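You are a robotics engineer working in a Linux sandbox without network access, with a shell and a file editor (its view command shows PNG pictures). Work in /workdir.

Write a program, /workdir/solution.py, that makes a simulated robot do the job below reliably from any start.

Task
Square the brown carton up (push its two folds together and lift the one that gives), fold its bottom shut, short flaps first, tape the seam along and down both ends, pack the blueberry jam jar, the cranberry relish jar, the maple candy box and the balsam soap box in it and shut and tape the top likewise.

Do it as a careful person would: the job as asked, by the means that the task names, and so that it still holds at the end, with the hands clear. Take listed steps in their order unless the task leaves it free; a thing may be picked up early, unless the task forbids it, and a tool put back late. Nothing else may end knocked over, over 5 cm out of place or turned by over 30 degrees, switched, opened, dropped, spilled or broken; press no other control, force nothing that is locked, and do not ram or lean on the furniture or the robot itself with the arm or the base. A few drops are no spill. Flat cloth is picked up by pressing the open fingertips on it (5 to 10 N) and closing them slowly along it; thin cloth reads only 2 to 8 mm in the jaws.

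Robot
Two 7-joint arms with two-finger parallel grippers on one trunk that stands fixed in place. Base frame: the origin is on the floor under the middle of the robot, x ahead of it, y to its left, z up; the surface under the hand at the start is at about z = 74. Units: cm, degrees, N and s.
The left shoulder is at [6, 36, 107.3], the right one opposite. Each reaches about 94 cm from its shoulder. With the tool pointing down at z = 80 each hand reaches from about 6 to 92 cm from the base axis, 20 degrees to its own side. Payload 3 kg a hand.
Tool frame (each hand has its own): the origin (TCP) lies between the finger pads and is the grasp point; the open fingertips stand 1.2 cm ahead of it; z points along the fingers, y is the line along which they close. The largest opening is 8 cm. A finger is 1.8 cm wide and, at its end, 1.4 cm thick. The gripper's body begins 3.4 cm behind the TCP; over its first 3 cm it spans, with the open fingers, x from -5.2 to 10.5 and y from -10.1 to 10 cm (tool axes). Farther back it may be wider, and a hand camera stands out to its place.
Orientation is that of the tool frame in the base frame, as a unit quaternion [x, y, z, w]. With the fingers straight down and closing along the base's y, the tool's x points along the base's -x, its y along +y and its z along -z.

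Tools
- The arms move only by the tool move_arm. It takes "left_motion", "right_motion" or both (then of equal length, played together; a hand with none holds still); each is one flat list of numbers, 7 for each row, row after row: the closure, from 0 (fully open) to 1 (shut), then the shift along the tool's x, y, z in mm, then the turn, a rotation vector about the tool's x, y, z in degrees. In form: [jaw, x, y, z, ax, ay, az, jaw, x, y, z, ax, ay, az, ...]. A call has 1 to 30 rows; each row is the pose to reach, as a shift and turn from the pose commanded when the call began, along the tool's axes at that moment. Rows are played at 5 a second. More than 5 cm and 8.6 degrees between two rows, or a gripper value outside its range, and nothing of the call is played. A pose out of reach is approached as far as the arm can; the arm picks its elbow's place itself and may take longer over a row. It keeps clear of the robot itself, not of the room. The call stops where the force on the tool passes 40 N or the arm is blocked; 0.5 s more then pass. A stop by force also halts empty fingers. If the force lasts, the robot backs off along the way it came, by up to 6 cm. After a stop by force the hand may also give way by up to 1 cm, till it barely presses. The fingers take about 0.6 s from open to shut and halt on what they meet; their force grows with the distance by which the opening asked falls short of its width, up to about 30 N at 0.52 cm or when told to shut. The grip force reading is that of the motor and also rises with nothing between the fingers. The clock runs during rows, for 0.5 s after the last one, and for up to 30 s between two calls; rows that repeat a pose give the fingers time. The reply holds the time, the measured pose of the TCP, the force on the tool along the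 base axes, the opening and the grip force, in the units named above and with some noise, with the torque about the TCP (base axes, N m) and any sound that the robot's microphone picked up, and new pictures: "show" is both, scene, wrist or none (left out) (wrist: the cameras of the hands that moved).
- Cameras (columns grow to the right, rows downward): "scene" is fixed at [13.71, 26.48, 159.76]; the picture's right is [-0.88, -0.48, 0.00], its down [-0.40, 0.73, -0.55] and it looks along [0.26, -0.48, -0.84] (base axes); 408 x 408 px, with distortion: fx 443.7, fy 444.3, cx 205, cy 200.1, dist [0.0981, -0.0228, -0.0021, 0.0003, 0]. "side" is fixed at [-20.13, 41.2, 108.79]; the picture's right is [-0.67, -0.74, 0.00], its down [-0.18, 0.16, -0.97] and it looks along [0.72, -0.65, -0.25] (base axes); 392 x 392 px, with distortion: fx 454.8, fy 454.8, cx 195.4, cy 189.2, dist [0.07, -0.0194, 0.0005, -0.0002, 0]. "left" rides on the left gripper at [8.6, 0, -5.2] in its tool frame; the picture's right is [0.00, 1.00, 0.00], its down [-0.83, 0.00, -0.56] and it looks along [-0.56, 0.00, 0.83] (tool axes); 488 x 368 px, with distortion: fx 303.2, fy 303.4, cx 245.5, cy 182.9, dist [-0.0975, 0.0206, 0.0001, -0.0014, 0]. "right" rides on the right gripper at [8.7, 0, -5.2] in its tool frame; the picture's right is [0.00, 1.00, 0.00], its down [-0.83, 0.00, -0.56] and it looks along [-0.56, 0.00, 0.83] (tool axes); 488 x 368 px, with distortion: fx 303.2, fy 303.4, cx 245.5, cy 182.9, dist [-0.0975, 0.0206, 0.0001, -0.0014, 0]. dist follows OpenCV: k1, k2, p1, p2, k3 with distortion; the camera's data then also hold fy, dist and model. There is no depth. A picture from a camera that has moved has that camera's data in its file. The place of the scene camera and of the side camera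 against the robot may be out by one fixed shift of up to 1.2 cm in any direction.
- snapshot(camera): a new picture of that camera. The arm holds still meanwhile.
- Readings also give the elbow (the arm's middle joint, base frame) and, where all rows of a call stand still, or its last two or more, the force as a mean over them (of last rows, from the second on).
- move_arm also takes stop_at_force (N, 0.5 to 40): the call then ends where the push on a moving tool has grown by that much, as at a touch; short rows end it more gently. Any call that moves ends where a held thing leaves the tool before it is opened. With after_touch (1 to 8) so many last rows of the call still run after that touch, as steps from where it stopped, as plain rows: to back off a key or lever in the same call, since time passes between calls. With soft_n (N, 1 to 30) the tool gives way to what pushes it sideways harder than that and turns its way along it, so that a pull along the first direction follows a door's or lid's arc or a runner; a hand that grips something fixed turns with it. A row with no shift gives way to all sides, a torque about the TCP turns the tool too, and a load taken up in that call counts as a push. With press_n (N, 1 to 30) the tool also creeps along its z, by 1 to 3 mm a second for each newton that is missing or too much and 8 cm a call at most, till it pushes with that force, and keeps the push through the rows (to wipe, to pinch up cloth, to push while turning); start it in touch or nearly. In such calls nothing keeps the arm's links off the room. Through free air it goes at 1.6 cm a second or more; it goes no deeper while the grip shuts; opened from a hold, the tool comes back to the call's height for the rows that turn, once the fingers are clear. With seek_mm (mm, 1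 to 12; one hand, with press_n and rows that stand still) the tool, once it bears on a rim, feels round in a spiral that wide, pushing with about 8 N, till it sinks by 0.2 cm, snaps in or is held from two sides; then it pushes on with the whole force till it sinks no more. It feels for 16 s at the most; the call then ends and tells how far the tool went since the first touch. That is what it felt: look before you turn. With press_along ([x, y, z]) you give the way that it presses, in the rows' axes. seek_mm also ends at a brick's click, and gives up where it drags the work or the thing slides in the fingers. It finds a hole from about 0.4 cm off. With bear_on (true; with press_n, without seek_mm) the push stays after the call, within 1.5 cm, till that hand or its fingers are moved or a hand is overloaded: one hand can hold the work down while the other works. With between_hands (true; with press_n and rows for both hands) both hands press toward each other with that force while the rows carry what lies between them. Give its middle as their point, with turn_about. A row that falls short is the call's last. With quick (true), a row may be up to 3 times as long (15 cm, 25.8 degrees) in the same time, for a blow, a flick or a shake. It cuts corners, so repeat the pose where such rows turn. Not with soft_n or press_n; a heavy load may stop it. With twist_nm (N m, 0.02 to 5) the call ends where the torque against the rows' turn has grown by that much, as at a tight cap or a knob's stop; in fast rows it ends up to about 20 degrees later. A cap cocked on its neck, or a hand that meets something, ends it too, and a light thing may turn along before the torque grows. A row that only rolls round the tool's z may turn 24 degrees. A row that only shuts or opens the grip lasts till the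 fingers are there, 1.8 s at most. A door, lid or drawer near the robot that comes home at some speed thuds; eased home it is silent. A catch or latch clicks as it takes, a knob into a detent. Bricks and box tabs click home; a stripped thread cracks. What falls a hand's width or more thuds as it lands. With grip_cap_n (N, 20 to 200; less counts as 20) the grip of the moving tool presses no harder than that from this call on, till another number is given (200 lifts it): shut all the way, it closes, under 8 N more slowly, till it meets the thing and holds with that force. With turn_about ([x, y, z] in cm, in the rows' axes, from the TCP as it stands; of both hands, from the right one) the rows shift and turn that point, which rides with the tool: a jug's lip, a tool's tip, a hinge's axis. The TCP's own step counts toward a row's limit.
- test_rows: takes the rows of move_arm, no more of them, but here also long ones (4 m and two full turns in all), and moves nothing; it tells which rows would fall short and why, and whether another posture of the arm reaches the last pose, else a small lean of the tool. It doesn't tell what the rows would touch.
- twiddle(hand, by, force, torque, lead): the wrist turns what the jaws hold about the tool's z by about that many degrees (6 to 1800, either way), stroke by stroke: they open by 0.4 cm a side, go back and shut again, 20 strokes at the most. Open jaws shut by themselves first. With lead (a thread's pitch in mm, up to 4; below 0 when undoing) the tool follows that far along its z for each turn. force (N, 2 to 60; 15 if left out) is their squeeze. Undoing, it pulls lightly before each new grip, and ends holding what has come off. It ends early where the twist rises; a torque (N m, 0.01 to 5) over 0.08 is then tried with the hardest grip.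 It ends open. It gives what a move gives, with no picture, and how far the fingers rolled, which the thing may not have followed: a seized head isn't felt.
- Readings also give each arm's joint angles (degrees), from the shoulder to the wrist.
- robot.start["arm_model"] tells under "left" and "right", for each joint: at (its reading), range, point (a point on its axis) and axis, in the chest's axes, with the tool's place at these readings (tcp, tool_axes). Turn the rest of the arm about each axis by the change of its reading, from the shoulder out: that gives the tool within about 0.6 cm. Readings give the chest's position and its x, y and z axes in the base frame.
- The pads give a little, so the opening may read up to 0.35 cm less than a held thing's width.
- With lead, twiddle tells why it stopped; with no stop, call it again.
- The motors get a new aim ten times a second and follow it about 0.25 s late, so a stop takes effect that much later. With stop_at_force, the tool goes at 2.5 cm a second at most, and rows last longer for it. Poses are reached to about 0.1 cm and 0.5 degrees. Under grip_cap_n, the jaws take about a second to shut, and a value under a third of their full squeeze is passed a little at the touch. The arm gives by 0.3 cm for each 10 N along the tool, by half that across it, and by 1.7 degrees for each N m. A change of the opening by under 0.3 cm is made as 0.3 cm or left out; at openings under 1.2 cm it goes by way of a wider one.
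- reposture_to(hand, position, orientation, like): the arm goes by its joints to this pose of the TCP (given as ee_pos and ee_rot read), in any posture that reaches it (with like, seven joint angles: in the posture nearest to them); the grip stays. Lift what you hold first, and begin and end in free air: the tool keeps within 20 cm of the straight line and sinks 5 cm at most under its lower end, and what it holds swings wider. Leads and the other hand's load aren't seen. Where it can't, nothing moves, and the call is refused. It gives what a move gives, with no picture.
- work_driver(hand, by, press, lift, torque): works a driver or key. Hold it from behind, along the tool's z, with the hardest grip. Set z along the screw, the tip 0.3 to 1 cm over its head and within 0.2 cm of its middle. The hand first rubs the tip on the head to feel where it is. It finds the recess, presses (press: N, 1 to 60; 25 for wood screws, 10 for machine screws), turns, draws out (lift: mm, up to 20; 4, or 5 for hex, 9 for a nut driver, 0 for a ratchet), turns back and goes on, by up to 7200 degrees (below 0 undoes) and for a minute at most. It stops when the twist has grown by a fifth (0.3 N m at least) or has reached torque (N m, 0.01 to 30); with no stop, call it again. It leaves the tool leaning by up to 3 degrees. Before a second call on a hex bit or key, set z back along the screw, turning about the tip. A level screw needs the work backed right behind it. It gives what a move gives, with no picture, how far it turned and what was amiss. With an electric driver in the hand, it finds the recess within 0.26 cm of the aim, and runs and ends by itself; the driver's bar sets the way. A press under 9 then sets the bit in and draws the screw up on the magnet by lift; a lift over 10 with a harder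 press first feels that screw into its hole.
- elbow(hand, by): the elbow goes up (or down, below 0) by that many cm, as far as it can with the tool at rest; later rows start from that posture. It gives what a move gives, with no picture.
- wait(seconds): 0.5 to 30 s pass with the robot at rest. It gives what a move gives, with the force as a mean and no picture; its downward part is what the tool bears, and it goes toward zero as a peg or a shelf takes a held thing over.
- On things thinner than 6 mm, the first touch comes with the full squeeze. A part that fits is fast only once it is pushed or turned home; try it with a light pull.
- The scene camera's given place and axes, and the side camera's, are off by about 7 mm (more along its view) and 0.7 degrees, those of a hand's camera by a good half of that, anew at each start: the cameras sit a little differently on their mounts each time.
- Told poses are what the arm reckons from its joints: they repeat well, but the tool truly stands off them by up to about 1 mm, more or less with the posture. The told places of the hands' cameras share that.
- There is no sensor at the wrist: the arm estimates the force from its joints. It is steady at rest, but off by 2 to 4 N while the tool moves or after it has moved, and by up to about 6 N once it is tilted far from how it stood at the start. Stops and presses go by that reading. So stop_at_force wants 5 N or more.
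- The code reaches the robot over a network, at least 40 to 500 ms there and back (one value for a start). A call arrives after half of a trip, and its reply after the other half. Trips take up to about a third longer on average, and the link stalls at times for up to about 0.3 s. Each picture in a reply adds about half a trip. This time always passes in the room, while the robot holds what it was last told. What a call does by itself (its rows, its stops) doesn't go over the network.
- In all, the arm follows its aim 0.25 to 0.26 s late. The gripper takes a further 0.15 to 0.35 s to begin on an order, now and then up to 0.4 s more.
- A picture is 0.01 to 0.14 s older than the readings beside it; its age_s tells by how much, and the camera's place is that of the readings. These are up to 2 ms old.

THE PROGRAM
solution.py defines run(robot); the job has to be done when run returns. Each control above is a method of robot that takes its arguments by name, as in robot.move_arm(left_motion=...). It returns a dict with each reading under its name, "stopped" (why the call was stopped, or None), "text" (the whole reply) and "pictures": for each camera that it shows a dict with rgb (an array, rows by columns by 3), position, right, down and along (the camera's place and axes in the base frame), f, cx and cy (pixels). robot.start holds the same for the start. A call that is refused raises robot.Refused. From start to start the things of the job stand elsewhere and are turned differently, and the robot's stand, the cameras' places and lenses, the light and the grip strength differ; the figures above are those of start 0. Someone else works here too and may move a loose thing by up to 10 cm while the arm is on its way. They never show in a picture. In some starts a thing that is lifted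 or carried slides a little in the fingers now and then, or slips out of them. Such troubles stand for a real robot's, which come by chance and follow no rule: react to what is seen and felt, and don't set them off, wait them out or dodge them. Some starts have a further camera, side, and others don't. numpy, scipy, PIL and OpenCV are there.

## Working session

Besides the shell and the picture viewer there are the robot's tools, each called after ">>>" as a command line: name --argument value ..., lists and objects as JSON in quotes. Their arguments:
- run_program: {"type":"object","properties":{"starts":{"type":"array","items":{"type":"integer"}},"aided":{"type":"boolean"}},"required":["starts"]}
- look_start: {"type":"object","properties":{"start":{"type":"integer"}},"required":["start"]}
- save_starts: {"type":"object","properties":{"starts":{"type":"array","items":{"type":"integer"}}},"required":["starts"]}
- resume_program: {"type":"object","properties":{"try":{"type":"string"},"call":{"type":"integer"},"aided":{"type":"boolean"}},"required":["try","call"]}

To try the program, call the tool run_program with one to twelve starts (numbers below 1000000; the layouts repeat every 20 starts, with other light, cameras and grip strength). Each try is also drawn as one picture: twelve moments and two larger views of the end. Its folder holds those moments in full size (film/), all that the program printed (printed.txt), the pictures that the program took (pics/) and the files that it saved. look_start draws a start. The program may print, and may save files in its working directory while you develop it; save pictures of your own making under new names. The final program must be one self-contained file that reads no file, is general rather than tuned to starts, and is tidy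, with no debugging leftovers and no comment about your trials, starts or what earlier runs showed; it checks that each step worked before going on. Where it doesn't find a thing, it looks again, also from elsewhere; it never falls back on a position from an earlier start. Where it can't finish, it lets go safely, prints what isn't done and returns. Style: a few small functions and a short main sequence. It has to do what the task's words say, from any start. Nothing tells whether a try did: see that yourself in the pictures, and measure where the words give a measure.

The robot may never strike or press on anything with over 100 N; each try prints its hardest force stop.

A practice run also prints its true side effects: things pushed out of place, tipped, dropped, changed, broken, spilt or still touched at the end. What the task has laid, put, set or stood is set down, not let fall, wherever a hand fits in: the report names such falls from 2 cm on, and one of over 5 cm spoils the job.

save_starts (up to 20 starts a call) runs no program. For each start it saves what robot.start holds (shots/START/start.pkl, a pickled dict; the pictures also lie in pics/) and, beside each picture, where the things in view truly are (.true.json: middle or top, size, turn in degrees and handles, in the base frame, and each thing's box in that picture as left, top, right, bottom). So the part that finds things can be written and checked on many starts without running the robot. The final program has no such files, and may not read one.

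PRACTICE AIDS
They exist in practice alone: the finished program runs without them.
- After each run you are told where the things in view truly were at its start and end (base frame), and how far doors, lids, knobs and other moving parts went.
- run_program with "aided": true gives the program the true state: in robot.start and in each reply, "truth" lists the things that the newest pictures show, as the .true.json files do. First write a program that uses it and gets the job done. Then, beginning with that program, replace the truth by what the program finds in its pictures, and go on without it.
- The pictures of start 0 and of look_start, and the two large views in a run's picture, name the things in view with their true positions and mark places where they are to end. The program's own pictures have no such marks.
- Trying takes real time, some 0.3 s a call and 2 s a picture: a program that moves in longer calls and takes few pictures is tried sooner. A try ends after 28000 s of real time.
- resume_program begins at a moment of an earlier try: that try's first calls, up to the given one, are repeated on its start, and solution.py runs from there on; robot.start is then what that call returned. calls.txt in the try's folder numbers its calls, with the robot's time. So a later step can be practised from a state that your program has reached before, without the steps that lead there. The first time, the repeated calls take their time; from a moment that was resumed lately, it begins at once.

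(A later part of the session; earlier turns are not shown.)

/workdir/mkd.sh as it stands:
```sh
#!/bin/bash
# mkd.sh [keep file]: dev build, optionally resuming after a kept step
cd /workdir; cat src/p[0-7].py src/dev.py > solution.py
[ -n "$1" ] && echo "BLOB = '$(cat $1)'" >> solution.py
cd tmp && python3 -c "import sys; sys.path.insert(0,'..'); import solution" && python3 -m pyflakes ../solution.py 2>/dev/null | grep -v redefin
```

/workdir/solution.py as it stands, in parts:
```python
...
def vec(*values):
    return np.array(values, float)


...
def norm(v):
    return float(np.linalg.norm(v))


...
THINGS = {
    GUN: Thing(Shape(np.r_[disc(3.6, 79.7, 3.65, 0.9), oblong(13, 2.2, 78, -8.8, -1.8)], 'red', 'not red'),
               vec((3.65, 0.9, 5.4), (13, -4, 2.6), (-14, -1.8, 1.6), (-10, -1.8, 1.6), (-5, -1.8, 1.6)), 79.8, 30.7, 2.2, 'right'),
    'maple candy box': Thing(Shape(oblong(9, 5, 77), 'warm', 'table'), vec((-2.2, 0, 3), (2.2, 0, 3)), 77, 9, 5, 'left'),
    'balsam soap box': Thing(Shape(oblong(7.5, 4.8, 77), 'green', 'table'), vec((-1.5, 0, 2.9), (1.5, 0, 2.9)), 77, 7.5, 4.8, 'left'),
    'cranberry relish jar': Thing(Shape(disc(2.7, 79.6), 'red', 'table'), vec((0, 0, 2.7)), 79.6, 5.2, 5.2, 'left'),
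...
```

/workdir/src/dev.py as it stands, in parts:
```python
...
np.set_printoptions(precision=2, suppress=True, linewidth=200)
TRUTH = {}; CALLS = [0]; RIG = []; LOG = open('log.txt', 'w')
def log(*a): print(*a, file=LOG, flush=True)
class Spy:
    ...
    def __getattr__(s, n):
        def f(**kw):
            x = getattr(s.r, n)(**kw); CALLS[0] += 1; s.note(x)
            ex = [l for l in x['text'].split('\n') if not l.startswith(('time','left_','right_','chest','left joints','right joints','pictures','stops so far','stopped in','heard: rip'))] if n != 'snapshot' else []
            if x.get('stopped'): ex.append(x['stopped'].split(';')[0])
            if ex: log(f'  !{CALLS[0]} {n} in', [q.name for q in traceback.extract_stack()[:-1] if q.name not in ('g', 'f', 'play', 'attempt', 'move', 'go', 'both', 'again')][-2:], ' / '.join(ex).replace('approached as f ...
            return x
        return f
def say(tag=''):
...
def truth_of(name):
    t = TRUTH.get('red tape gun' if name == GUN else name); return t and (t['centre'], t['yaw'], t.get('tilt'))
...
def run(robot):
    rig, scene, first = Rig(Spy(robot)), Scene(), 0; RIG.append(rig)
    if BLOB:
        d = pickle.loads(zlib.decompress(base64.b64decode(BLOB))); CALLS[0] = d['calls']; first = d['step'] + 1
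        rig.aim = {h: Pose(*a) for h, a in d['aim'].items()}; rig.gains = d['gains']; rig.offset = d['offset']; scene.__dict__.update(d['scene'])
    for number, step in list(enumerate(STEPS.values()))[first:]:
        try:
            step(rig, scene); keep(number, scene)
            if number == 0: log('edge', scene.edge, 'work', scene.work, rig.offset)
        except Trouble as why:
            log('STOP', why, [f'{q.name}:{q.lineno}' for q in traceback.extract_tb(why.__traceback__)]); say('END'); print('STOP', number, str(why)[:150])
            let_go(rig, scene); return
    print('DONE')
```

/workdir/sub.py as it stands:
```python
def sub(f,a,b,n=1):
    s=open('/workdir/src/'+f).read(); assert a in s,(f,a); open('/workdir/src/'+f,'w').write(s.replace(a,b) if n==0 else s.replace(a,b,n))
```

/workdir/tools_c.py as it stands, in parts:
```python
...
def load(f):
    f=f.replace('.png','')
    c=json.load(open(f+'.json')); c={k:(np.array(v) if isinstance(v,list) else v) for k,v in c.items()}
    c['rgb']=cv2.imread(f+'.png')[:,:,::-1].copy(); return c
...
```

>>> run_program --starts '[46,49,51,44]' --aided true

```text
start 46: the program ran to its end; ended at 218 s after 92 calls; force stops 0; side effects: none; picture: runs/048_start46/film.png
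truly, at the start (base frame, cm): brown carton middle [61.3, -20.5, 74.2], turned -106.0 degrees; blueberry jam jar middle [73.5, 4.1, 76.8], turned 84.0 degrees; brown carton inside top [56.5, -19.1, 81.8], turned -106.0 degrees; cranberry relish jar middle [73.7, 13.9, 76.8], turned -109.0 degrees; maple candy box middle [60.0, 3.6, 75.5], turned 170.0 degrees; balsam soap box middle [55.7, 18.0, 75.5], turned 60.0 degrees; brown carton back bottom flap middle [48.2, -32.4, 75.1], turned to 0.0 degrees (shut 90.0, open 0.0); brown carton front bottom flap middle [52.3, -17.9, 74.2], turned to 0.0 degrees (shut 90.0, open 0.0); brown carton left bottom flap middle [53.6, -14.7, 74.8], turned to 0.0 degrees (shut 90.0, open 0.0); brown carton back wall middle [57.2, -34.9, 75.1], turned to 178.0 degrees (shut 90.0, open 0.0); brown carton right bottom flap middle [47.6, -35.8, 74.4], turned to -0.0 degrees (shut 90.0, open 0.0); brown carton left wall middle [62.3, -17.1, 74.8], turned to 2.0 degrees (shut 90.0, open 0.0); brown carton right wall middle [56.3, -38.3, 74.4], turned to 2.0 degrees (shut 90.0, open 0.0); brown carton back top flap middle [66.3, -37.5, 75.1], turned to 0.0 degrees (shut 90.0, open 0.0); brown carton front top flap middle [70.3, -23.0, 74.2], turned to 0.0 degrees (shut 90.0, open 0.0); brown carton left top flap middle [70.9, -19.5, 74.8], turned to 0.0 degrees (shut 90.0, open 0.0)
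truly, at the end (base frame, cm): brown carton middle [42.8, -31.2, 87.1], turned -89.0 degrees; blueberry jam jar middle [73.5, 4.1, 76.8], turned 84.0 degrees; brown carton inside top [50.5, -31.1, 92.1], turned -89.0 degrees; cranberry relish jar middle [73.7, 13.9, 76.8], turned -109.0 degrees; maple candy box middle [67.9, 25.0, 75.5], turned 170.0 degrees; balsam soap box middle [55.7, 18.0, 75.5], turned 60.0 degrees; brown carton right bottom flap middle [50.6, -38.7, 92.5], turned to 88.0 degrees (shut 90.0, open 0.0); brown carton right wall middle [50.6, -42.5, 87.1], turned to 88.6 degrees (shut 90.0, open 0.0); brown carton front bottom flap middle [42.8, -31.2, 96.5], turned to 0.1 degrees (shut 90.0, open 0.0); brown carton back bottom flap middle [58.1, -31.4, 96.5], turned to 0.0 degrees (shut 90.0, open 0.0); brown carton right top flap middle [50.6, -42.5, 78.2], turned to -0.1 degrees (shut 90.0, open 0.0); brown carton back wall middle [58.1, -31.4, 87.1], turned to 91.4 degrees (shut 90.0, open 0.0); brown carton left bottom flap middle [50.3, -23.9, 92.1], turned to 93.0 degrees (shut 90.0, open 0.0); red tape gun middle [65.4, -55.4, 76.9], turned 10.0 degrees; brown carton front top flap middle [42.8, -31.2, 77.8], turned to 0.8 degrees (shut 90.0, open 0.0); brown carton back top flap middle [58.1, -31.4, 77.8], turned to 0.5 degrees (shut 90.0, open 0.0)
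truly, parts that move: brown carton back bottom flap turns from 90 (shut) to 0 (open) degrees: 0 at the start, 0 to 0 on the way, 0 at the end; brown carton front bottom flap turns from 90 (shut) to 0 (open) degrees: 0 at the start, 0 to 0.2 on the way, 0.1 at the end; brown carton left bottom flap turns from 90 (shut) to 0 (open) degrees: 0 at the start, -1.3 to 152.8 on the way, 93 at the end; brown carton back wall turns from 90 (shut) to 0 (open) degrees: 178 at the start, 45 to 178 on the way, 91.4 at the end; brown carton right bottom flap turns from 90 (shut) to 0 (open) degrees: -0 at the start, -0 to 144.9 on the way, 88 at the end; brown carton left wall turns from 90 (shut) to 0 (open) degrees: 2 at the start, 2 to 135 on the way, 88.6 at the end; brown carton right wall turns from 90 (shut) to 0 (open) degrees: 2 at the start, 2 to 135 on the way, 88.6 at the end; brown carton back top flap turns from 90 (shut) to 0 (open) degrees: 0 at the start, 0 to 0.5 on the way, 0.5 at the end
STOP 4 left hand out of reach, approached as far as the arm can: row 6 (row 6: the arm would meet the other arm; short by 1.5 cm and 0.0 degrees)

start 49: the program ran to its end; ended at 137 s after 68 calls; force stops 0; side effects: none; picture: runs/048_start49/film.png
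truly, at the start (base frame, cm): brown carton middle [38.8, -10.1, 74.2], turned -11.0 degrees; blueberry jam jar middle [50.5, 13.7, 76.8], turned -41.0 degrees; brown carton inside top [37.9, -15.0, 81.8], turned -11.0 degrees; cranberry relish jar middle [53.7, 30.1, 76.8], turned 58.0 degrees; maple candy box middle [32.8, 12.5, 75.5], turned 161.0 degrees; balsam soap box middle [39.4, 24.3, 75.5], turned -111.0 degrees; brown carton back wall middle [53.5, -13.0, 75.1], turned to 178.0 degrees (shut 90.0, open 0.0); carton leaflet middle [77.7, -10.6, 87.3], turned -97.0 degrees; brown carton back top flap middle [55.4, -3.8, 75.1], turned to 0.0 degrees (shut 90.0, open 0.0); brown carton right top flap middle [58.7, -4.9, 74.4], turned to -0.0 degrees (shut 90.0, open 0.0); brown carton back bottom flap middle [51.7, -22.2, 75.1], turned to 0.0 degrees (shut 90.0, open 0.0); brown carton front top flap middle [40.7, -0.9, 74.2], turned to 0.0 degrees (shut 90.0, open 0.0); brown carton left wall middle [35.4, -9.4, 74.8], turned to 2.0 degrees (shut 90.0, open 0.0); brown carton front bottom flap middle [37.0, -19.3, 74.2], turned to 0.0 degrees (shut 90.0, open 0.0); brown carton left top flap middle [37.1, -0.6, 74.8], turned to 0.0 degrees (shut 90.0, open 0.0); red tape gun middle [45.2, -37.3, 76.9], turned 14.0 degrees
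truly, at the end (base frame, cm): brown carton middle [38.8, -10.1, 74.2], turned -11.0 degrees; blueberry jam jar middle [52.0, 18.0, 76.8], turned -41.0 degrees; brown carton inside top [37.9, -15.0, 81.8], turned -11.0 degrees; cranberry relish jar middle [53.7, 30.1, 76.8], turned 58.0 degrees; maple candy box middle [46.1, 40.9, 75.5], turned 161.0 degrees; balsam soap box middle [39.4, 24.3, 75.5], turned -111.0 degrees; red tape gun middle [52.1, -52.2, 76.9], turned 14.0 degrees; brown carton left top flap middle [37.1, -0.6, 74.8], turned to 0.0 degrees (shut 90.0, open 0.0); brown carton front top flap middle [40.7, -0.9, 74.2], turned to 0.0 degrees (shut 90.0, open 0.0); brown carton back top flap middle [55.4, -3.8, 75.1], turned to 0.0 degrees (shut 90.0, open 0.0)
truly, parts that move: brown carton back wall turns from 90 (shut) to 0 (open) degrees: 178 at the start, 178 to 178 on the way, 178 at the end; brown carton back top flap turns from 90 (shut) to 0 (open) degrees: 0 at the start, 0 to 0 on the way, 0 at the end; brown carton right top flap turns from 90 (shut) to 0 (open) degrees: -0 at the start, -0 to -0 on the way, -0 at the end; brown carton back bottom flap turns from 90 (shut) to 0 (open) degrees: 0 at the start, 0 to 0 on the way, 0 at the end; brown carton front top flap turns from 90 (shut) to 0 (open) degrees: 0 at the start, 0 to 0 on the way, 0 at the end; brown carton left wall turns from 90 (shut) to 0 (open) degrees: 2 at the start, 2 to 2 on the way, 2 at the end; brown carton front bottom flap turns from 90 (shut) to 0 (open) degrees: 0 at the start, 0 to 0 on the way, 0 at the end; brown carton left top flap turns from 90 (shut) to 0 (open) degrees: 0 at the start, 0 to 0 on the way, 0 at the end
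STOP 1 left hand out of reach, approached as far as the arm can: row 12 (row 12: the arm would meet the other arm; short by 0.5 cm and 1.0 degrees)

start 51: the program ran to its end; ended at 467 s after 176 calls; force stops 0; side effects: none; picture: runs/048_start51/film.png
truly, at the start (base frame, cm): brown carton middle [48.0, -4.0, 74.2], turned -90.0 degrees; blueberry jam jar middle [52.2, 15.1, 76.8], turned 102.0 degrees; brown carton inside top [43.0, -4.0, 81.8], turned -90.0 degrees; cranberry relish jar middle [53.1, 24.0, 76.8], turned -40.0 degrees; maple candy box middle [36.0, 18.7, 75.5], turned 67.0 degrees; balsam soap box middle [43.7, 29.7, 75.5], turned -169.0 degrees; brown carton back top flap middle [57.4, -19.0, 75.1], turned to 0.0 degrees (shut 90.0, open 0.0); carton leaflet middle [82.0, -11.5, 87.3], turned -90.0 degrees; brown carton right top flap middle [57.0, -22.5, 74.4], turned to -0.0 degrees (shut 90.0, open 0.0); brown carton back wall middle [48.0, -19.0, 75.1], turned to 178.0 degrees (shut 90.0, open 0.0); brown carton right wall middle [48.0, -22.5, 74.4], turned to 2.0 degrees (shut 90.0, open 0.0); brown carton front top flap middle [57.4, -4.0, 74.2], turned to 0.0 degrees (shut 90.0, open 0.0); brown carton left top flap middle [57.0, -0.5, 74.8], turned to 0.0 degrees (shut 90.0, open 0.0); brown carton left wall middle [48.0, -0.5, 74.8], turned to 2.0 degrees (shut 90.0, open 0.0); brown carton back bottom flap middle [38.6, -19.0, 75.1], turned to 0.0 degrees (shut 90.0, open 0.0); brown carton right bottom flap middle [39.0, -22.5, 74.4], turned to -0.0 degrees (shut 90.0, open 0.0)
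truly, at the end (base frame, cm): brown carton middle [36.9, -18.0, 87.1], turned -108.0 degrees; blueberry jam jar middle [58.9, 15.0, 76.8], turned 102.0 degrees; brown carton inside top [44.2, -20.3, 92.1], turned -108.0 degrees; cranberry relish jar middle [53.1, 24.0, 76.8], turned -40.0 degrees; maple candy box middle [36.0, 18.7, 75.5], turned 67.0 degrees; balsam soap box middle [43.7, 29.7, 75.5], turned -169.0 degrees; red tape gun middle [53.4, -53.4, 78.6], turned 16.0 degrees; brown carton right bottom flap middle [41.9, -27.0, 92.3], turned to 90.8 degrees (shut 90.0, open 0.0); brown carton right wall middle [40.9, -30.7, 87.1], turned to 92.4 degrees (shut 90.0, open 0.0); brown carton left wall middle [47.7, -9.4, 87.1], turned to 92.4 degrees (shut 90.0, open 0.0); brown carton back bottom flap middle [48.0, -20.9, 92.7], turned to 90.3 degrees (shut 90.0, open 0.0); brown carton left bottom flap middle [46.7, -13.1, 92.1], turned to 93.0 degrees (shut 90.0, open 0.0); brown carton right top flap middle [40.9, -30.7, 78.2], turned to -0.1 degrees (shut 90.0, open 0.0); brown carton front bottom flap middle [40.5, -19.2, 92.7], turned to 90.3 degrees (shut 90.0, open 0.0); brown carton back wall middle [51.7, -22.1, 87.1], turned to 87.6 degrees (shut 90.0, open 0.0); brown carton left top flap middle [47.7, -9.4, 78.2], turned to 0.0 degrees (shut 90.0, open 0.0)
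truly, parts that move: brown carton back top flap turns from 90 (shut) to 0 (open) degrees: 0 at the start, 0 to 1.6 on the way, 1.6 at the end; brown carton right top flap turns from 90 (shut) to 0 (open) degrees: -0 at the start, -0.1 to -0 on the way, -0.1 at the end; brown carton back wall turns from 90 (shut) to 0 (open) degrees: 178 at the start, 45 to 178 on the way, 87.6 at the end; brown carton right wall turns from 90 (shut) to 0 (open) degrees: 2 at the start, 2 to 135 on the way, 92.4 at the end; brown carton front top flap turns from 90 (shut) to 0 (open) degrees: 0 at the start, -0.6 to 0.9 on the way, -0.6 at the end; brown carton left top flap turns from 90 (shut) to 0 (open) degrees: 0 at the start, 0 to 0 on the way, 0 at the end; brown carton left wall turns from 90 (shut) to 0 (open) degrees: 2 at the start, 2 to 135 on the way, 92.4 at the end; brown carton back bottom flap turns from 90 (shut) to 0 (open) degrees: 0 at the start, 0 to 90.4 on the way, 90.3 at the end
the tape gun slipped out of the fingers; it is taken up again
STOP 4 the tape gun is not in sight

start 44: the program ran to its end; ended at 104 s after 58 calls; force stops 1, the hardest at 44 N; side effects: none; picture: runs/048_start44/film.png
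truly, at the start (base frame, cm): brown carton middle [40.5, -11.2, 74.2], turned -101.0 degrees; blueberry jam jar middle [51.6, 14.2, 76.8], turned 64.0 degrees; brown carton inside top [35.6, -10.3, 81.8], turned -101.0 degrees; cranberry relish jar middle [51.6, 25.6, 76.8], turned -179.0 degrees; maple candy box middle [40.8, 10.0, 75.5], turned 135.0 degrees; balsam soap box middle [36.6, 19.7, 75.5], turned -4.0 degrees; carton leaflet middle [72.4, -17.2, 87.3], turned -97.0 degrees; brown carton back top flap middle [46.9, -27.7, 75.1], turned to 0.0 degrees (shut 90.0, open 0.0); brown carton right top flap middle [45.9, -31.1, 74.4], turned to -0.0 degrees (shut 90.0, open 0.0); brown carton front top flap middle [49.7, -13.0, 74.2], turned to 0.0 degrees (shut 90.0, open 0.0); brown carton left top flap middle [50.0, -9.5, 74.8], turned to 0.0 degrees (shut 90.0, open 0.0); brown carton back wall middle [37.7, -26.0, 75.1], turned to 178.0 degrees (shut 90.0, open 0.0); red tape gun middle [42.4, -49.2, 76.9], turned 12.0 degrees; brown carton right wall middle [37.0, -29.4, 74.4], turned to 2.0 degrees (shut 90.0, open 0.0); brown carton left wall middle [41.1, -7.8, 74.8], turned to 2.0 degrees (shut 90.0, open 0.0)
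truly, at the end (base frame, cm): brown carton middle [40.8, -11.0, 74.2], turned -100.0 degrees; blueberry jam jar middle [59.0, 13.9, 76.8], turned 64.0 degrees; brown carton inside top [35.9, -10.1, 81.8], turned -100.0 degrees; cranberry relish jar middle [51.6, 25.6, 76.8], turned -179.0 degrees; maple candy box middle [64.9, 23.0, 75.5], turned 135.0 degrees; balsam soap box middle [36.6, 19.7, 75.5], turned -4.0 degrees; red tape gun middle [42.4, -49.2, 76.9], turned 12.0 degrees; brown carton right top flap middle [46.3, -30.8, 74.4], turned to -0.0 degrees (shut 90.0, open 0.0)
truly, parts that move: brown carton back top flap turns from 90 (shut) to 0 (open) degrees: 0 at the start, 0 to 0.5 on the way, 0.4 at the end; brown carton right top flap turns from 90 (shut) to 0 (open) degrees: -0 at the start, -0.1 to -0 on the way, -0 at the end; brown carton front top flap turns from 90 (shut) to 0 (open) degrees: 0 at the start, 0 to 0 on the way, 0 at the end; brown carton left top flap turns from 90 (shut) to 0 (open) degrees: 0 at the start, 0 to 0 on the way, 0 at the end; brown carton back wall turns from 90 (shut) to 0 (open) degrees: 178 at the start, 178 to 178 on the way, 178 at the end; brown carton right wall turns from 90 (shut) to 0 (open) degrees: 2 at the start, 2 to 2 on the way, 2 at the end; brown carton left wall turns from 90 (shut) to 0 (open) degrees: 2 at the start, 2 to 2 on the way, 2 at the end; brown carton left bottom flap turns from 90 (shut) to 0 (open) degrees: 0 at the start, 0 to 0.4 on the way, 0.4 at the end
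STOP 1 stopped in row 2 (right hand): the force on the tool passed its limit at 44 N (the readings are from after the stop); the commanded pose is now the me
```

```bash
cd /workdir; for s in 46 49 51 44; do echo == $s; cut -c1-290 runs/048_start$s/log.txt | grep -v KEEP; done
```

```text
== 46
edge 41.5 work [ 50.5  -31.24 -90.     0.  ] {'left': array([0.26, 0.01, 0.  ]), 'right': array([ 0.04, -0.34,  0.  ])}
#24 took maple candy box [ 60.07   3.54 170.02] ([59.9, 3.5, 77.5], 170.0, 0) o 4.9
#34 sheet [ 61.33 -20.54] -106.0 0.85 ([61.3, -20.5, 74.2], -106.0, 0)
#45 sheet [ 55.39 -13.95] -95.6 0.69 ([55.3, -14.0, 74.2], -96.0, 0)
#59 locate [ 55.28 -15.31 -96.14   0.  ] 0.7 bawa=94 tilt 0 ([50.2, -13.7, 81.8], -96.0)
#71 locate [ 55.   -14.96 -90.38  -5.46] 0.99 bawa=96 tilt 90 ([54.9, -14.2, 92.1], -90.0)
#81 locate [ 50.62 -31.19 -89.86  -0.72] 0.65 bawa=91 tilt 90 ([50.4, -31.2, 92.1], -89.0)
#86 short bawa=91 lebo=93 ribo=88 tilt 90 ([50.5, -31.1, 92.1], -89.0)
  !88 move_arm in ['seal', 'fold_long'] left hand out of reach, : row 6 (row 6: the arm would meet the other arm; short by 1.5 cm and 0.0 degrees)
STOP left hand out of reach, approached as far as the arm can: row 6 (row 6: the arm would meet the other arm; short by 1.5 cm and 0.0 degrees) ['run:1175', 'seal_bottom:961', 'seal:943', 'g:1146', 'fold_long:876', 'both:277', 'move:270']
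#88 END t=207 | l [ 37.9 -19.6 107.2] F[-0.  2.  0.] o8.0 [53, 11, 14, 109, -36, 54, 86] | r [ 63.  -41.4 106.6] F[-0.  1. -2.] o8.0 [-32, 41, 44, 69, -21, 120, 9]
== 49
edge 21.5 work [  42.5   -13.35 -112.      0.  ] {'left': array([-0.28,  0.32,  0.  ]), 'right': array([ 0.72, -0.14,  0.  ])}
#24 took tape gun [ 45.25 -37.31  14.43] ([45.4, -37.5, 79.0], 14.0, 0) o 2.21
#37 took blueberry jam jar [  50.57   13.63 -216.05] ([50.5, 13.7, 78.8], -41.0, 0) o 5.02
#50 took maple candy box [ 32.62  12.55 341.37] ([32.8, 12.5, 77.5], 161.0, 0) o 4.88
#60 sheet [ 39.29 -10.05] -11.5 0.74 ([38.8, -10.1, 74.2], -11.0, 0)
  !64 move_arm in ['square_up', 'bring_sheet'] left hand out of reach, : row 12 (row 12: the arm would meet the other arm; short by 0.5 cm and 1.0 degrees)
STOP left hand out of reach, approached as far as the arm can: row 12 (row 12: the arm would meet the other arm; short by 0.5 cm and 1.0 degrees) ['run:1175', 'square_up:722', 'bring_sheet:662', 'both:277', 'move:270']
#64 END t=127 | l [39.6 -2.8 90.2] F[ 1. -1. -2.] o6.7 [36, 13, 13, 127, -4, 50, 2] | r [ 53.7 -20.   90. ] F[-1. -0. -2.] o6.7 [14, 8, 5, 137, -1, 35, 69]
== 51
edge 26.5 work [  44.    -20.41 -112.      0.  ] {'left': array([0.46, 0.69, 0.  ]), 'right': array([ 0.25, -0.16,  0.  ])}
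#24 took tape gun [ 49.56 -44.43   9.97] ([49.4, -44.5, 78.9], 10.0, 0) o 2.19
#34 sheet [48.18 -4.12] -90.6 0.78 ([48.0, -4.0, 74.2], -90.0, 0)
  !35 move_arm in ['inspect', 'look'] left hand out of reach, : row 13 (row 13: the arm would meet the other arm; short by 1.5 cm and 9.0 degrees)
#41 took blueberry jam jar [52.2  15.11 68.22] ([52.0, 15.1, 78.7], 102.0, 0) o 4.98
#58 sheet [46.99 -9.51] -95.8 0.82 ([46.8, -9.4, 74.2], -95.0, 0)
#72 locate [ 46.77 -10.94 -95.87   0.  ] 0.94 bawa=94 tilt 0 ([41.7, -9.3, 81.8], -96.0)
#84 locate [ 46.   -10.75 -87.28  -7.07] 0.97 bawa=99 tilt 90 ([45.8, -9.7, 92.1], -87.0)
#94 locate [  43.99  -20.4  -111.14   -0.79] 0.95 bawa=91 tilt 90 ([43.8, -20.3, 92.1], -111.0)
#99 short bawa=91 lebo=93 ribo=91 tilt 90 ([43.8, -20.2, 92.1], -111.0)
#105 long True [ 0.5 -0.2 23.6]
#107 locate [  44.34  -19.94 -107.39    0.  ] 0.61 babo=90 bawa=88 frbo=90 lebo=93 ribo=91 tilt 90 ([44.0, -20.3, 92.1], -108.0)
#114 took tape gun [ 53.   -51.    10.16] ([52.9, -51.2, 78.8], 10.0, 0) o 2.19
  !123 move_arm in ['roll', 'carry'] heard: snap
  !127 move_arm in ['roll', 'carry'] heard: snap
  !131 move_arm in ['set_down', 'carry'] stopped in row 6 (right hand): the force on the tool changed by as much as was asked
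#139 locate [  44.29  -19.94 -107.54    0.  ] 0.95 babo=90 bawa=88 frbo=90 lebo=93 ribo=91 tilt 90 ([44.0, -20.3, 92.1], -108.0)
    contrast [ 0.36  0.02  0.01  0.01 -0.   -0.01 -0.03 -0.01 -0.02 -0.01 -0.  ]
#146 long True [ 0.4  1.  21.2]
#148 locate [  44.51  -19.91 -107.5     0.  ] 0.59 babo=90 bawa=88 frbo=90 lebo=93 ribo=91 tilt 90 ([44.2, -20.4, 92.1], -108.0)
#155 took tape gun [ 53.9  -46.21   9.78] ([53.9, -46.3, 78.9], 10.0, 0) o 2.19
  !156 move_arm in ['lay_tape', 'carry'] stopped in row 5 (right hand): the held thing left the tool
#162 locate [  44.48  -19.95 -107.2     0.  ] 0.59 babo=90 bawa=88 frbo=90 lebo=93 ribo=91 tilt 90 ([44.2, -20.3, 92.1], -108.0)
STOP the tape gun is not in sight ['run:1175', 'seal_bottom:961', 'seal:950', 'again:546', 'lay_tape:903', 'g:1146', 'take:506', 'inspect:419', 'search:408']
#172 END t=456 | l [ 42.  -25.4  94.3] F[-0.  1.  1.] o8.0 [33, 31, 27, 106, -111, 21, 110] | r [ 60.3 -66.2 108.8] F[-0. -1. -0.] o8.0 [-19, 30, -25, 76, 35, 103, 41]
== 44
edge 22.5 work [  42.5   -25.08 -112.      0.  ] {'left': array([ 0.52, -0.44,  0.  ]), 'right': array([-0.25, -0.26,  0.  ])}
#24 took blueberry jam jar [ 51.61  14.13 199.46] ([51.6, 14.1, 78.8], 64.0, 0) o 4.99
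#37 took maple candy box [ 40.81   9.95 134.92] ([40.8, 9.9, 77.5], 135.0, 0) o 4.89
  !41 move_arm in ['set_down', 'carry'] stopped in row 6 (left hand): the force on the tool changed by as much as was asked
#48 sheet [ 40.35 -11.35] -101.7 0.61 ([40.5, -11.2, 74.2], -101.0, 0)
  !54 move_arm in ['square_up', 'bring_sheet'] stopped in row 2 (right hand): the force on the tool passed its limit at 44 N (the readings are from after the stop)
STOP stopped in row 2 (right hand): the force on the tool passed its limit at 44 N (the readings are from after the stop); the commanded pose is now the measured one ['run:1175', 'square_up:722', 'bring_sheet:664', 'both:277', 'move:270']
#54 END t=93 | l [38.2 -7.7 76.4] F[ 1. -0.  0.] o6.7 [42, 34, 11, 120, -20, 36, -17] | r [ 40.3 -29.7  76.5] F[-1. -0.  1.] o6.8 [9, 16, -1, 162, -9, 2, 103]
```

View /workdir/runs/048_start51/film.png

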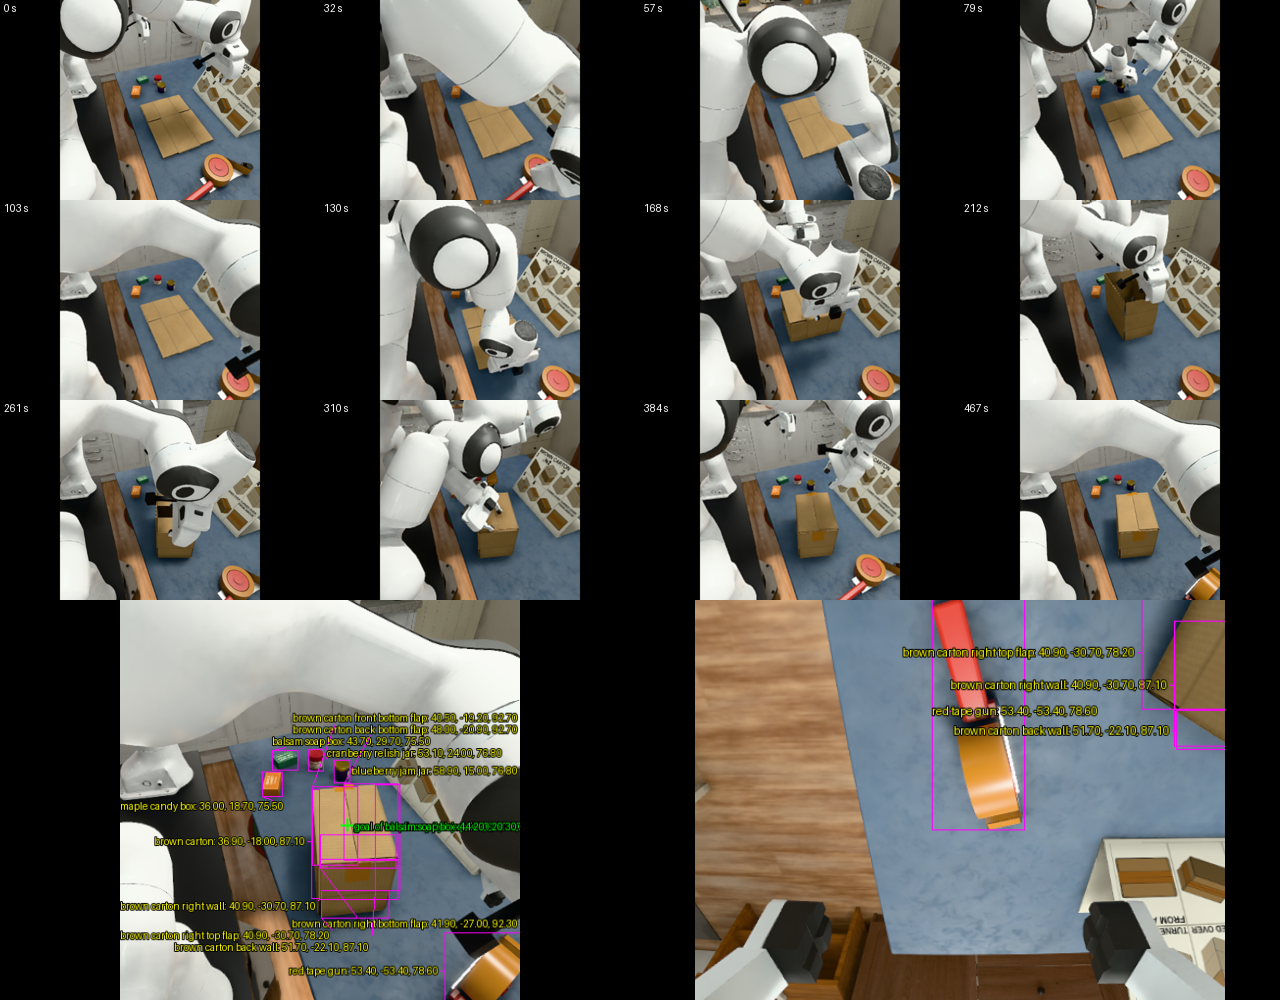

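```bash
cd /workdir && python3 - <<'EOF'
from sub import sub
sub('dev.py',"            return x\n","""            if SC and SC[0].held and n != 'snapshot':
                name = SC[0].held; h = THINGS[name].hand; t = truth_of(name)
                if t:
                    R = Rotation.from_quat(x[h + '_ee_rot']).as_matrix(); rel = R.T @ (vec(*t[0]) - x[h + '_ee_pos'])
                    if VERBOSE or REL[0] != name or norm(rel - REL[1]) > 0.3:
                        log(f"    ~{CALLS[0]} t={x['time']:.1f} {name[:9]} rel {rel} z {x[h + '_ee_pos'][2]:.0f} tilt {t[2]} o {x[h + '_opening']} g {x[h + '_gripper_force']} F {vec(*x[h + '_contact_force'])} T {R.T @ x[h + '_wrist_torque']}"); REL[:] = name, rel
            return x
""")
sub('dev.py',"TRUTH = {};","VERBOSE = False; SC = []; REL = [None, None]; TRUTH = {};")
sub('dev.py',"RIG.append(rig)\n","RIG.append(rig); SC.append(scene)\n")
EOF
./mkd.sh runs/048_start51/keep_3.txt; echo "VERBOSE = True" >> solution.py; grep KEEP runs/048_start51/log.txt; python3 - <<'EOF'
import json,glob
f=sorted(glob.glob('/workdir/shots/*/pics/*right.true.json'))[0]
for t in json.load(open(f)) if isinstance(json.load(open(f)),list) else json.load(open(f)).get('things',[]):
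    if 'gun' in t['name']: print(t)
EOF
```

```text
#17 KEEP 0 t=29
#72 KEEP 1 t=176
#84 KEEP 2 t=208
#94 KEEP 3 t=230
```

>>> resume_program --try "048_start51" --call 94 --aided true

```text
start 51: the program ran to its end; ended at 508 s after 93 calls; force stops 1, the hardest at 43 N; side effects: none; picture: runs/049_start51/film.png
truly, at the start (base frame, cm): brown carton middle [48.0, -4.0, 74.2], turned -90.0 degrees; blueberry jam jar middle [52.2, 15.1, 76.8], turned 102.0 degrees; brown carton inside top [43.0, -4.0, 81.8], turned -90.0 degrees; cranberry relish jar middle [53.1, 24.0, 76.8], turned -40.0 degrees; maple candy box middle [36.0, 18.7, 75.5], turned 67.0 degrees; balsam soap box middle [43.7, 29.7, 75.5], turned -169.0 degrees; brown carton back top flap middle [57.4, -19.0, 75.1], turned to 0.0 degrees (shut 90.0, open 0.0); carton leaflet middle [82.0, -11.5, 87.3], turned -90.0 degrees; brown carton right top flap middle [57.0, -22.5, 74.4], turned to -0.0 degrees (shut 90.0, open 0.0); brown carton back wall middle [48.0, -19.0, 75.1], turned to 178.0 degrees (shut 90.0, open 0.0); brown carton right wall middle [48.0, -22.5, 74.4], turned to 2.0 degrees (shut 90.0, open 0.0); brown carton front top flap middle [57.4, -4.0, 74.2], turned to 0.0 degrees (shut 90.0, open 0.0); brown carton left top flap middle [57.0, -0.5, 74.8], turned to 0.0 degrees (shut 90.0, open 0.0); brown carton left wall middle [48.0, -0.5, 74.8], turned to 2.0 degrees (shut 90.0, open 0.0); brown carton back bottom flap middle [38.6, -19.0, 75.1], turned to 0.0 degrees (shut 90.0, open 0.0); brown carton right bottom flap middle [39.0, -22.5, 74.4], turned to -0.0 degrees (shut 90.0, open 0.0)
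truly, at the end (base frame, cm): brown carton middle [37.0, -18.4, 87.1], turned -110.0 degrees; blueberry jam jar middle [58.9, 15.0, 76.8], turned 102.0 degrees; brown carton inside top [44.3, -21.0, 92.1], turned -110.0 degrees; cranberry relish jar middle [53.1, 24.0, 76.8], turned -40.0 degrees; maple candy box middle [36.0, 18.7, 75.5], turned 67.0 degrees; balsam soap box middle [43.7, 29.7, 75.5], turned -169.0 degrees; brown carton right bottom flap middle [41.7, -27.6, 92.3], turned to 90.5 degrees (shut 90.0, open 0.0); brown carton right wall middle [40.6, -31.2, 87.1], turned to 92.4 degrees (shut 90.0, open 0.0); red tape gun middle [54.6, -48.0, 76.9], turned 8.0 degrees; brown carton back bottom flap middle [48.1, -21.7, 92.7], turned to 90.3 degrees (shut 90.0, open 0.0); brown carton left wall middle [48.1, -10.2, 87.1], turned to 92.4 degrees (shut 90.0, open 0.0); brown carton left bottom flap middle [47.0, -13.8, 92.1], turned to 93.6 degrees (shut 90.0, open 0.0); brown carton front bottom flap middle [40.6, -19.7, 92.7], turned to 90.3 degrees (shut 90.0, open 0.0); brown carton back wall middle [51.7, -23.0, 87.1], turned to 87.6 degrees (shut 90.0, open 0.0); brown carton right top flap middle [40.6, -31.2, 78.2], turned to -0.1 degrees (shut 90.0, open 0.0)
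truly, parts that move: brown carton back top flap turns from 90 (shut) to 0 (open) degrees: 0 at the start, 0 to 1.7 on the way, 1.4 at the end; brown carton right top flap turns from 90 (shut) to 0 (open) degrees: -0 at the start, -0.1 to -0 on the way, -0.1 at the end; brown carton back wall turns from 90 (shut) to 0 (open) degrees: 178 at the start, 45 to 178 on the way, 87.6 at the end; brown carton right wall turns from 90 (shut) to 0 (open) degrees: 2 at the start, 2 to 135 on the way, 92.4 at the end; brown carton front top flap turns from 90 (shut) to 0 (open) degrees: 0 at the start, -1 to 0.6 on the way, -0.7 at the end; brown carton left top flap turns from 90 (shut) to 0 (open) degrees: 0 at the start, 0 to 0 on the way, 0 at the end; brown carton left wall turns from 90 (shut) to 0 (open) degrees: 2 at the start, 2 to 135 on the way, 92.4 at the end; brown carton back bottom flap turns from 90 (shut) to 0 (open) degrees: 0 at the start, 0 to 90.4 on the way, 90.3 at the end
the tape gun slipped out of the fingers; it is taken up again
STOP 4 stopped in row 10 (left hand): the force on the tool passed its limit at 43 N (the readings are from after the stop); the commanded pose is now the me
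```

```bash
cd /workdir; cut -c1-200 runs/049_start51/log.txt | grep -v KEEP
```

```text
#99 short bawa=91 lebo=94 ribo=90 tilt 90 ([43.9, -20.2, 92.1], -111.0)
#105 long True [ 0.4 -0.3 23.9]
#107 locate [  44.28  -20.13 -107.07    0.  ] 0.61 babo=90 bawa=88 frbo=90 lebo=94 ribo=91 tilt 90 ([44.0, -20.4, 92.1], -108.0)
#114 took tape gun [ 53.   -50.99  10.3 ] ([53.0, -51.3, 78.8], 10.0, 0) o 2.19
    ~115 t=298.9 tape gun rel [-4.31  1.7   0.99] z 103 tilt 0 o 2.19 g 44.0 F [-0.7 -0.5 -3.9] T [ 0.06  0.11 -0.15]
    ~116 t=305.8 tape gun rel [-4.32  1.75  1.  ] z 116 tilt 89 o 2.19 g 43.9 F [-0.2 -0.7 -5.3] T [0.31 0.56 0.67]
    ~117 t=308.3 tape gun rel [-4.29  1.75  1.02] z 114 tilt 89 o 2.19 g 44.4 F [-0.2 -0.6 -3.9] T [0.33 0.4  0.57]
    ~118 t=312.4 tape gun rel [-4.32  1.72  0.99] z 103 tilt 89 o 2.19 g 44.1 F [ 0.3 -0.8 -3.7] T [0.4  0.47 0.43]
    ~119 t=314.5 tape gun rel [-4.31  1.7   0.93] z 103 tilt 89 o 2.19 g 43.7 F [ 0.4  4.3 -5. ] T [ 0.35  0.73 -0.17]
    ~120 t=319.2 tape gun rel [-4.25  1.79  1.01] z 111 tilt 89 o 2.19 g 43.6 F [ 2.2  5.4 -4.8] T [ 0.11  0.73 -0.52]
    ~121 t=325.2 tape gun rel [-4.33  1.75  0.97] z 113 tilt 89 o 2.19 g 44.5 F [ 0.  -0.7 -3.8] T [0.38 0.38 0.61]
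    ~122 t=328.4 tape gun rel [-4.36  1.71  1.01] z 113 tilt 89 o 2.19 g 43.2 F [ 0.1 -0.6 -3.9] T [0.34 0.36 0.6 ]
  !123 move_arm in ['roll', 'carry'] heard: snap
    ~123 t=335.1 tape gun rel [-4.33  1.74  0.97] z 113 tilt 89 o 2.19 g 44.4 F [-0.2  1.9 -4.1] T [0.44 0.74 0.8 ]
    ~124 t=340.6 tape gun rel [-4.47  1.57  1.02] z 105 tilt 89 o 2.25 g 44.3 F [-1.  -4.5 -3.9] T [0.12 0.49 1.52]
    ~125 t=344.1 tape gun rel [-4.53  1.21  0.93] z 99 tilt 90 o 2.4 g 44.1 F [-3.2 -8.7 -4.4] T [0.15 0.55 1.97]
    ~126 t=347.6 tape gun rel [-4.23  1.74  0.9 ] z 103 tilt 89 o 2.19 g 44.0 F [-0.8  0.6 -4.9] T [-0.09  0.62  0.86]
  !127 move_arm in ['roll', 'carry'] heard: snap
    ~127 t=350.1 tape gun rel [-4.26  1.74  0.96] z 115 tilt 88 o 2.19 g 44.2 F [ 0.  -0.8 -3.7] T [0.22 0.48 0.77]
    ~128 t=353.2 tape gun rel [-4.29  1.75  0.95] z 115 tilt 88 o 2.19 g 44.5 F [ 0.6 -0.8 -4.1] T [0.2  0.54 0.66]
    ~129 t=357.2 tape gun rel [-4.29  1.72  0.97] z 103 tilt 1 o 2.19 g 44.0 F [-1.1 -0.3 -4.3] T [ 0.26 -0.12 -0.08]
    ~130 t=360.1 tape gun rel [-4.29  1.75  0.95] z 79 tilt 1 o 2.19 g 43.9 F [-0.7  0.  -3.8] T [ 0.25 -0.03 -0.29]
  !131 move_arm in ['set_down', 'carry'] stopped in row 6 (right hand): the force on the tool changed by as much as was asked
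    ~131 t=362.4 tape gun rel [-4.23  1.8   1.  ] z 77 tilt 0 o 2.19 g 43.9 F [-0.2 -2.1 -0.3] T [-0.1 -0.1 -0.2]
    ~132 t=364.3 tape gun rel [-4.24  1.7   0.98] z 77 tilt 0 o 2.19 g 44.6 F [-1.1 -1.7  1.3] T [ 0.1  -0.08 -0.21]
    ~133 t=367.2 tape gun rel [-4.16  1.8   0.96] z 77 tilt 0 o 4.8 g 0.1 F [-0.9 -0.7  0.6] T [ 0.08 -0.24 -0.11]
#139 locate [  44.19  -20.14 -107.22    0.  ] 0.95 babo=90 bawa=88 frbo=90 lebo=94 ribo=91 tilt 90 ([43.9, -20.4, 92.1], -108.0)
    contrast [ 0.33  0.02  0.02  0.02  0.01 -0.02 -0.03 -0.02 -0.02 -0.02 -0.  ]
#146 long True [ 0.  0. 20.]
#148 locate [  44.4   -20.12 -106.86    0.  ] 0.6 babo=90 bawa=88 frbo=90 lebo=94 ribo=91 tilt 90 ([44.1, -20.5, 92.1], -108.0)
#155 took tape gun [ 53.93 -46.05  10.04] ([53.9, -46.0, 78.9], 10.0, 0) o 2.19
  !156 move_arm in ['lay_tape', 'carry'] stopped in row 6 (right hand): the held thing left the tool
    ~156 t=421.6 tape gun rel [-1.08 -0.4  15.39] z 92 tilt 0 o 0.0 g 34.2 F [ 0.5 -2.   1. ] T [-0.23 -0.05 -0.16]
    ~157 t=423.5 tape gun rel [-1.08 -0.41 15.38] z 91 tilt 0 o 0.0 g 34.2 F [ 0.5 -2.1  1.1] T [-0.23 -0.05 -0.16]
#162 locate [  44.4   -20.03 -107.11    0.  ] 0.6 babo=90 bawa=88 frbo=90 lebo=94 ribo=91 tilt 90 ([44.1, -20.5, 92.1], -108.0)
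#169 took tape gun [ 54.92 -47.97   7.66] ([54.8, -48.0, 78.8], 8.0, 0) o 2.19
    ~170 t=454.6 tape gun rel [-4.29  1.77  0.94] z 103 tilt 0 o 2.19 g 44.1 F [-1.1 -0.3 -4. ] T [ 0.08 -0.05 -0.01]
    ~171 t=461.4 tape gun rel [-4.3   1.74  0.87] z 116 tilt 89 o 2.19 g 43.9 F [ 0.7 -2.9 -5.3] T [0.18 0.42 0.59]
    ~172 t=464.0 tape gun rel [-4.35  1.75  0.91] z 114 tilt 89 o 2.19 g 44.3 F [ 0.2 -0.3 -4.7] T [0.29 0.33 0.48]
    ~173 t=467.4 tape gun rel [-4.32  1.8   0.88] z 104 tilt 89 o 2.19 g 43.7 F [ 1.  -0.3 -4.4] T [0.39 0.67 0.29]
    ~174 t=469.4 tape gun rel [-4.28  1.74  0.94] z 104 tilt 89 o 2.19 g 43.9 F [ 0.6  1.2 -4.9] T [0.2  0.61 0.11]
    ~175 t=474.1 tape gun rel [-4.34  1.7   0.95] z 111 tilt 89 o 2.19 g 43.8 F [ 0.6  1.3 -4.1] T [0.14 0.69 0.33]
    ~176 t=480.2 tape gun rel [-4.37  1.69  0.92] z 113 tilt 89 o 2.19 g 44.4 F [-0.2 -2.2 -4.8] T [-0.01  0.32  0.68]
  !177 move_arm in ['seal', 'lay_tape'] stopped in row 10 (left hand): the force on the tool passed its limit at 43 N (the readings are from after the stop)
    ~177 t=483.0 tape gun rel [-4.3   1.71  0.9 ] z 113 tilt 89 o 2.19 g 43.8 F [-0.3 -0.2 -5. ] T [0.21 0.54 0.76]
STOP stopped in row 10 (left hand): the force on the tool passed its limit at 43 N (the readings are from after the stop); the commanded pose is now the measured one ['run:1181', 'seal_bottom:961', 's
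#177 END t=483 | l [ 37.7 -20.   94.4] F[1. 1. 1.] o8.0 [35, 22, 33, 119, -93, 44, 119] | r [ 46.4 -12.6 113. ] F[-0. -0. -5.] o2.2 [3, 20, 10, 96, 40, 126, 26]
    ~178 t=484.6 tape gun rel [-4.31  1.79  0.9 ] z 121 tilt 89 o 2.19 g 44.1 F [-0.9  0.1 -4.1] T [0.25 0.27 0.54]
    ~179 t=488.9 tape gun rel [-4.35  1.76  0.98] z 103 tilt 0 o 2.19 g 43.9 F [-0.9  0.4 -3.1] T [ 0.09  0.19 -0.12]
    ~180 t=491.8 tape gun rel [-4.38  1.78  0.97] z 79 tilt 0 o 2.19 g 44.4 F [-0.9 -0.1 -3.7] T [ 0.1   0.12 -0.16]
    ~181 t=494.4 tape gun rel [-4.33  1.75  0.96] z 77 tilt 0 o 2.19 g 44.1 F [-0.8 -0.9 -1.4] T [ 0.04  0.06 -0.31]
    ~182 t=496.9 tape gun rel [-4.2   1.8   0.93] z 77 tilt 0 o 4.8 g 0.1 F [-0.8  0.6  0.7] T [ 0.14 -0.17 -0.26]
```

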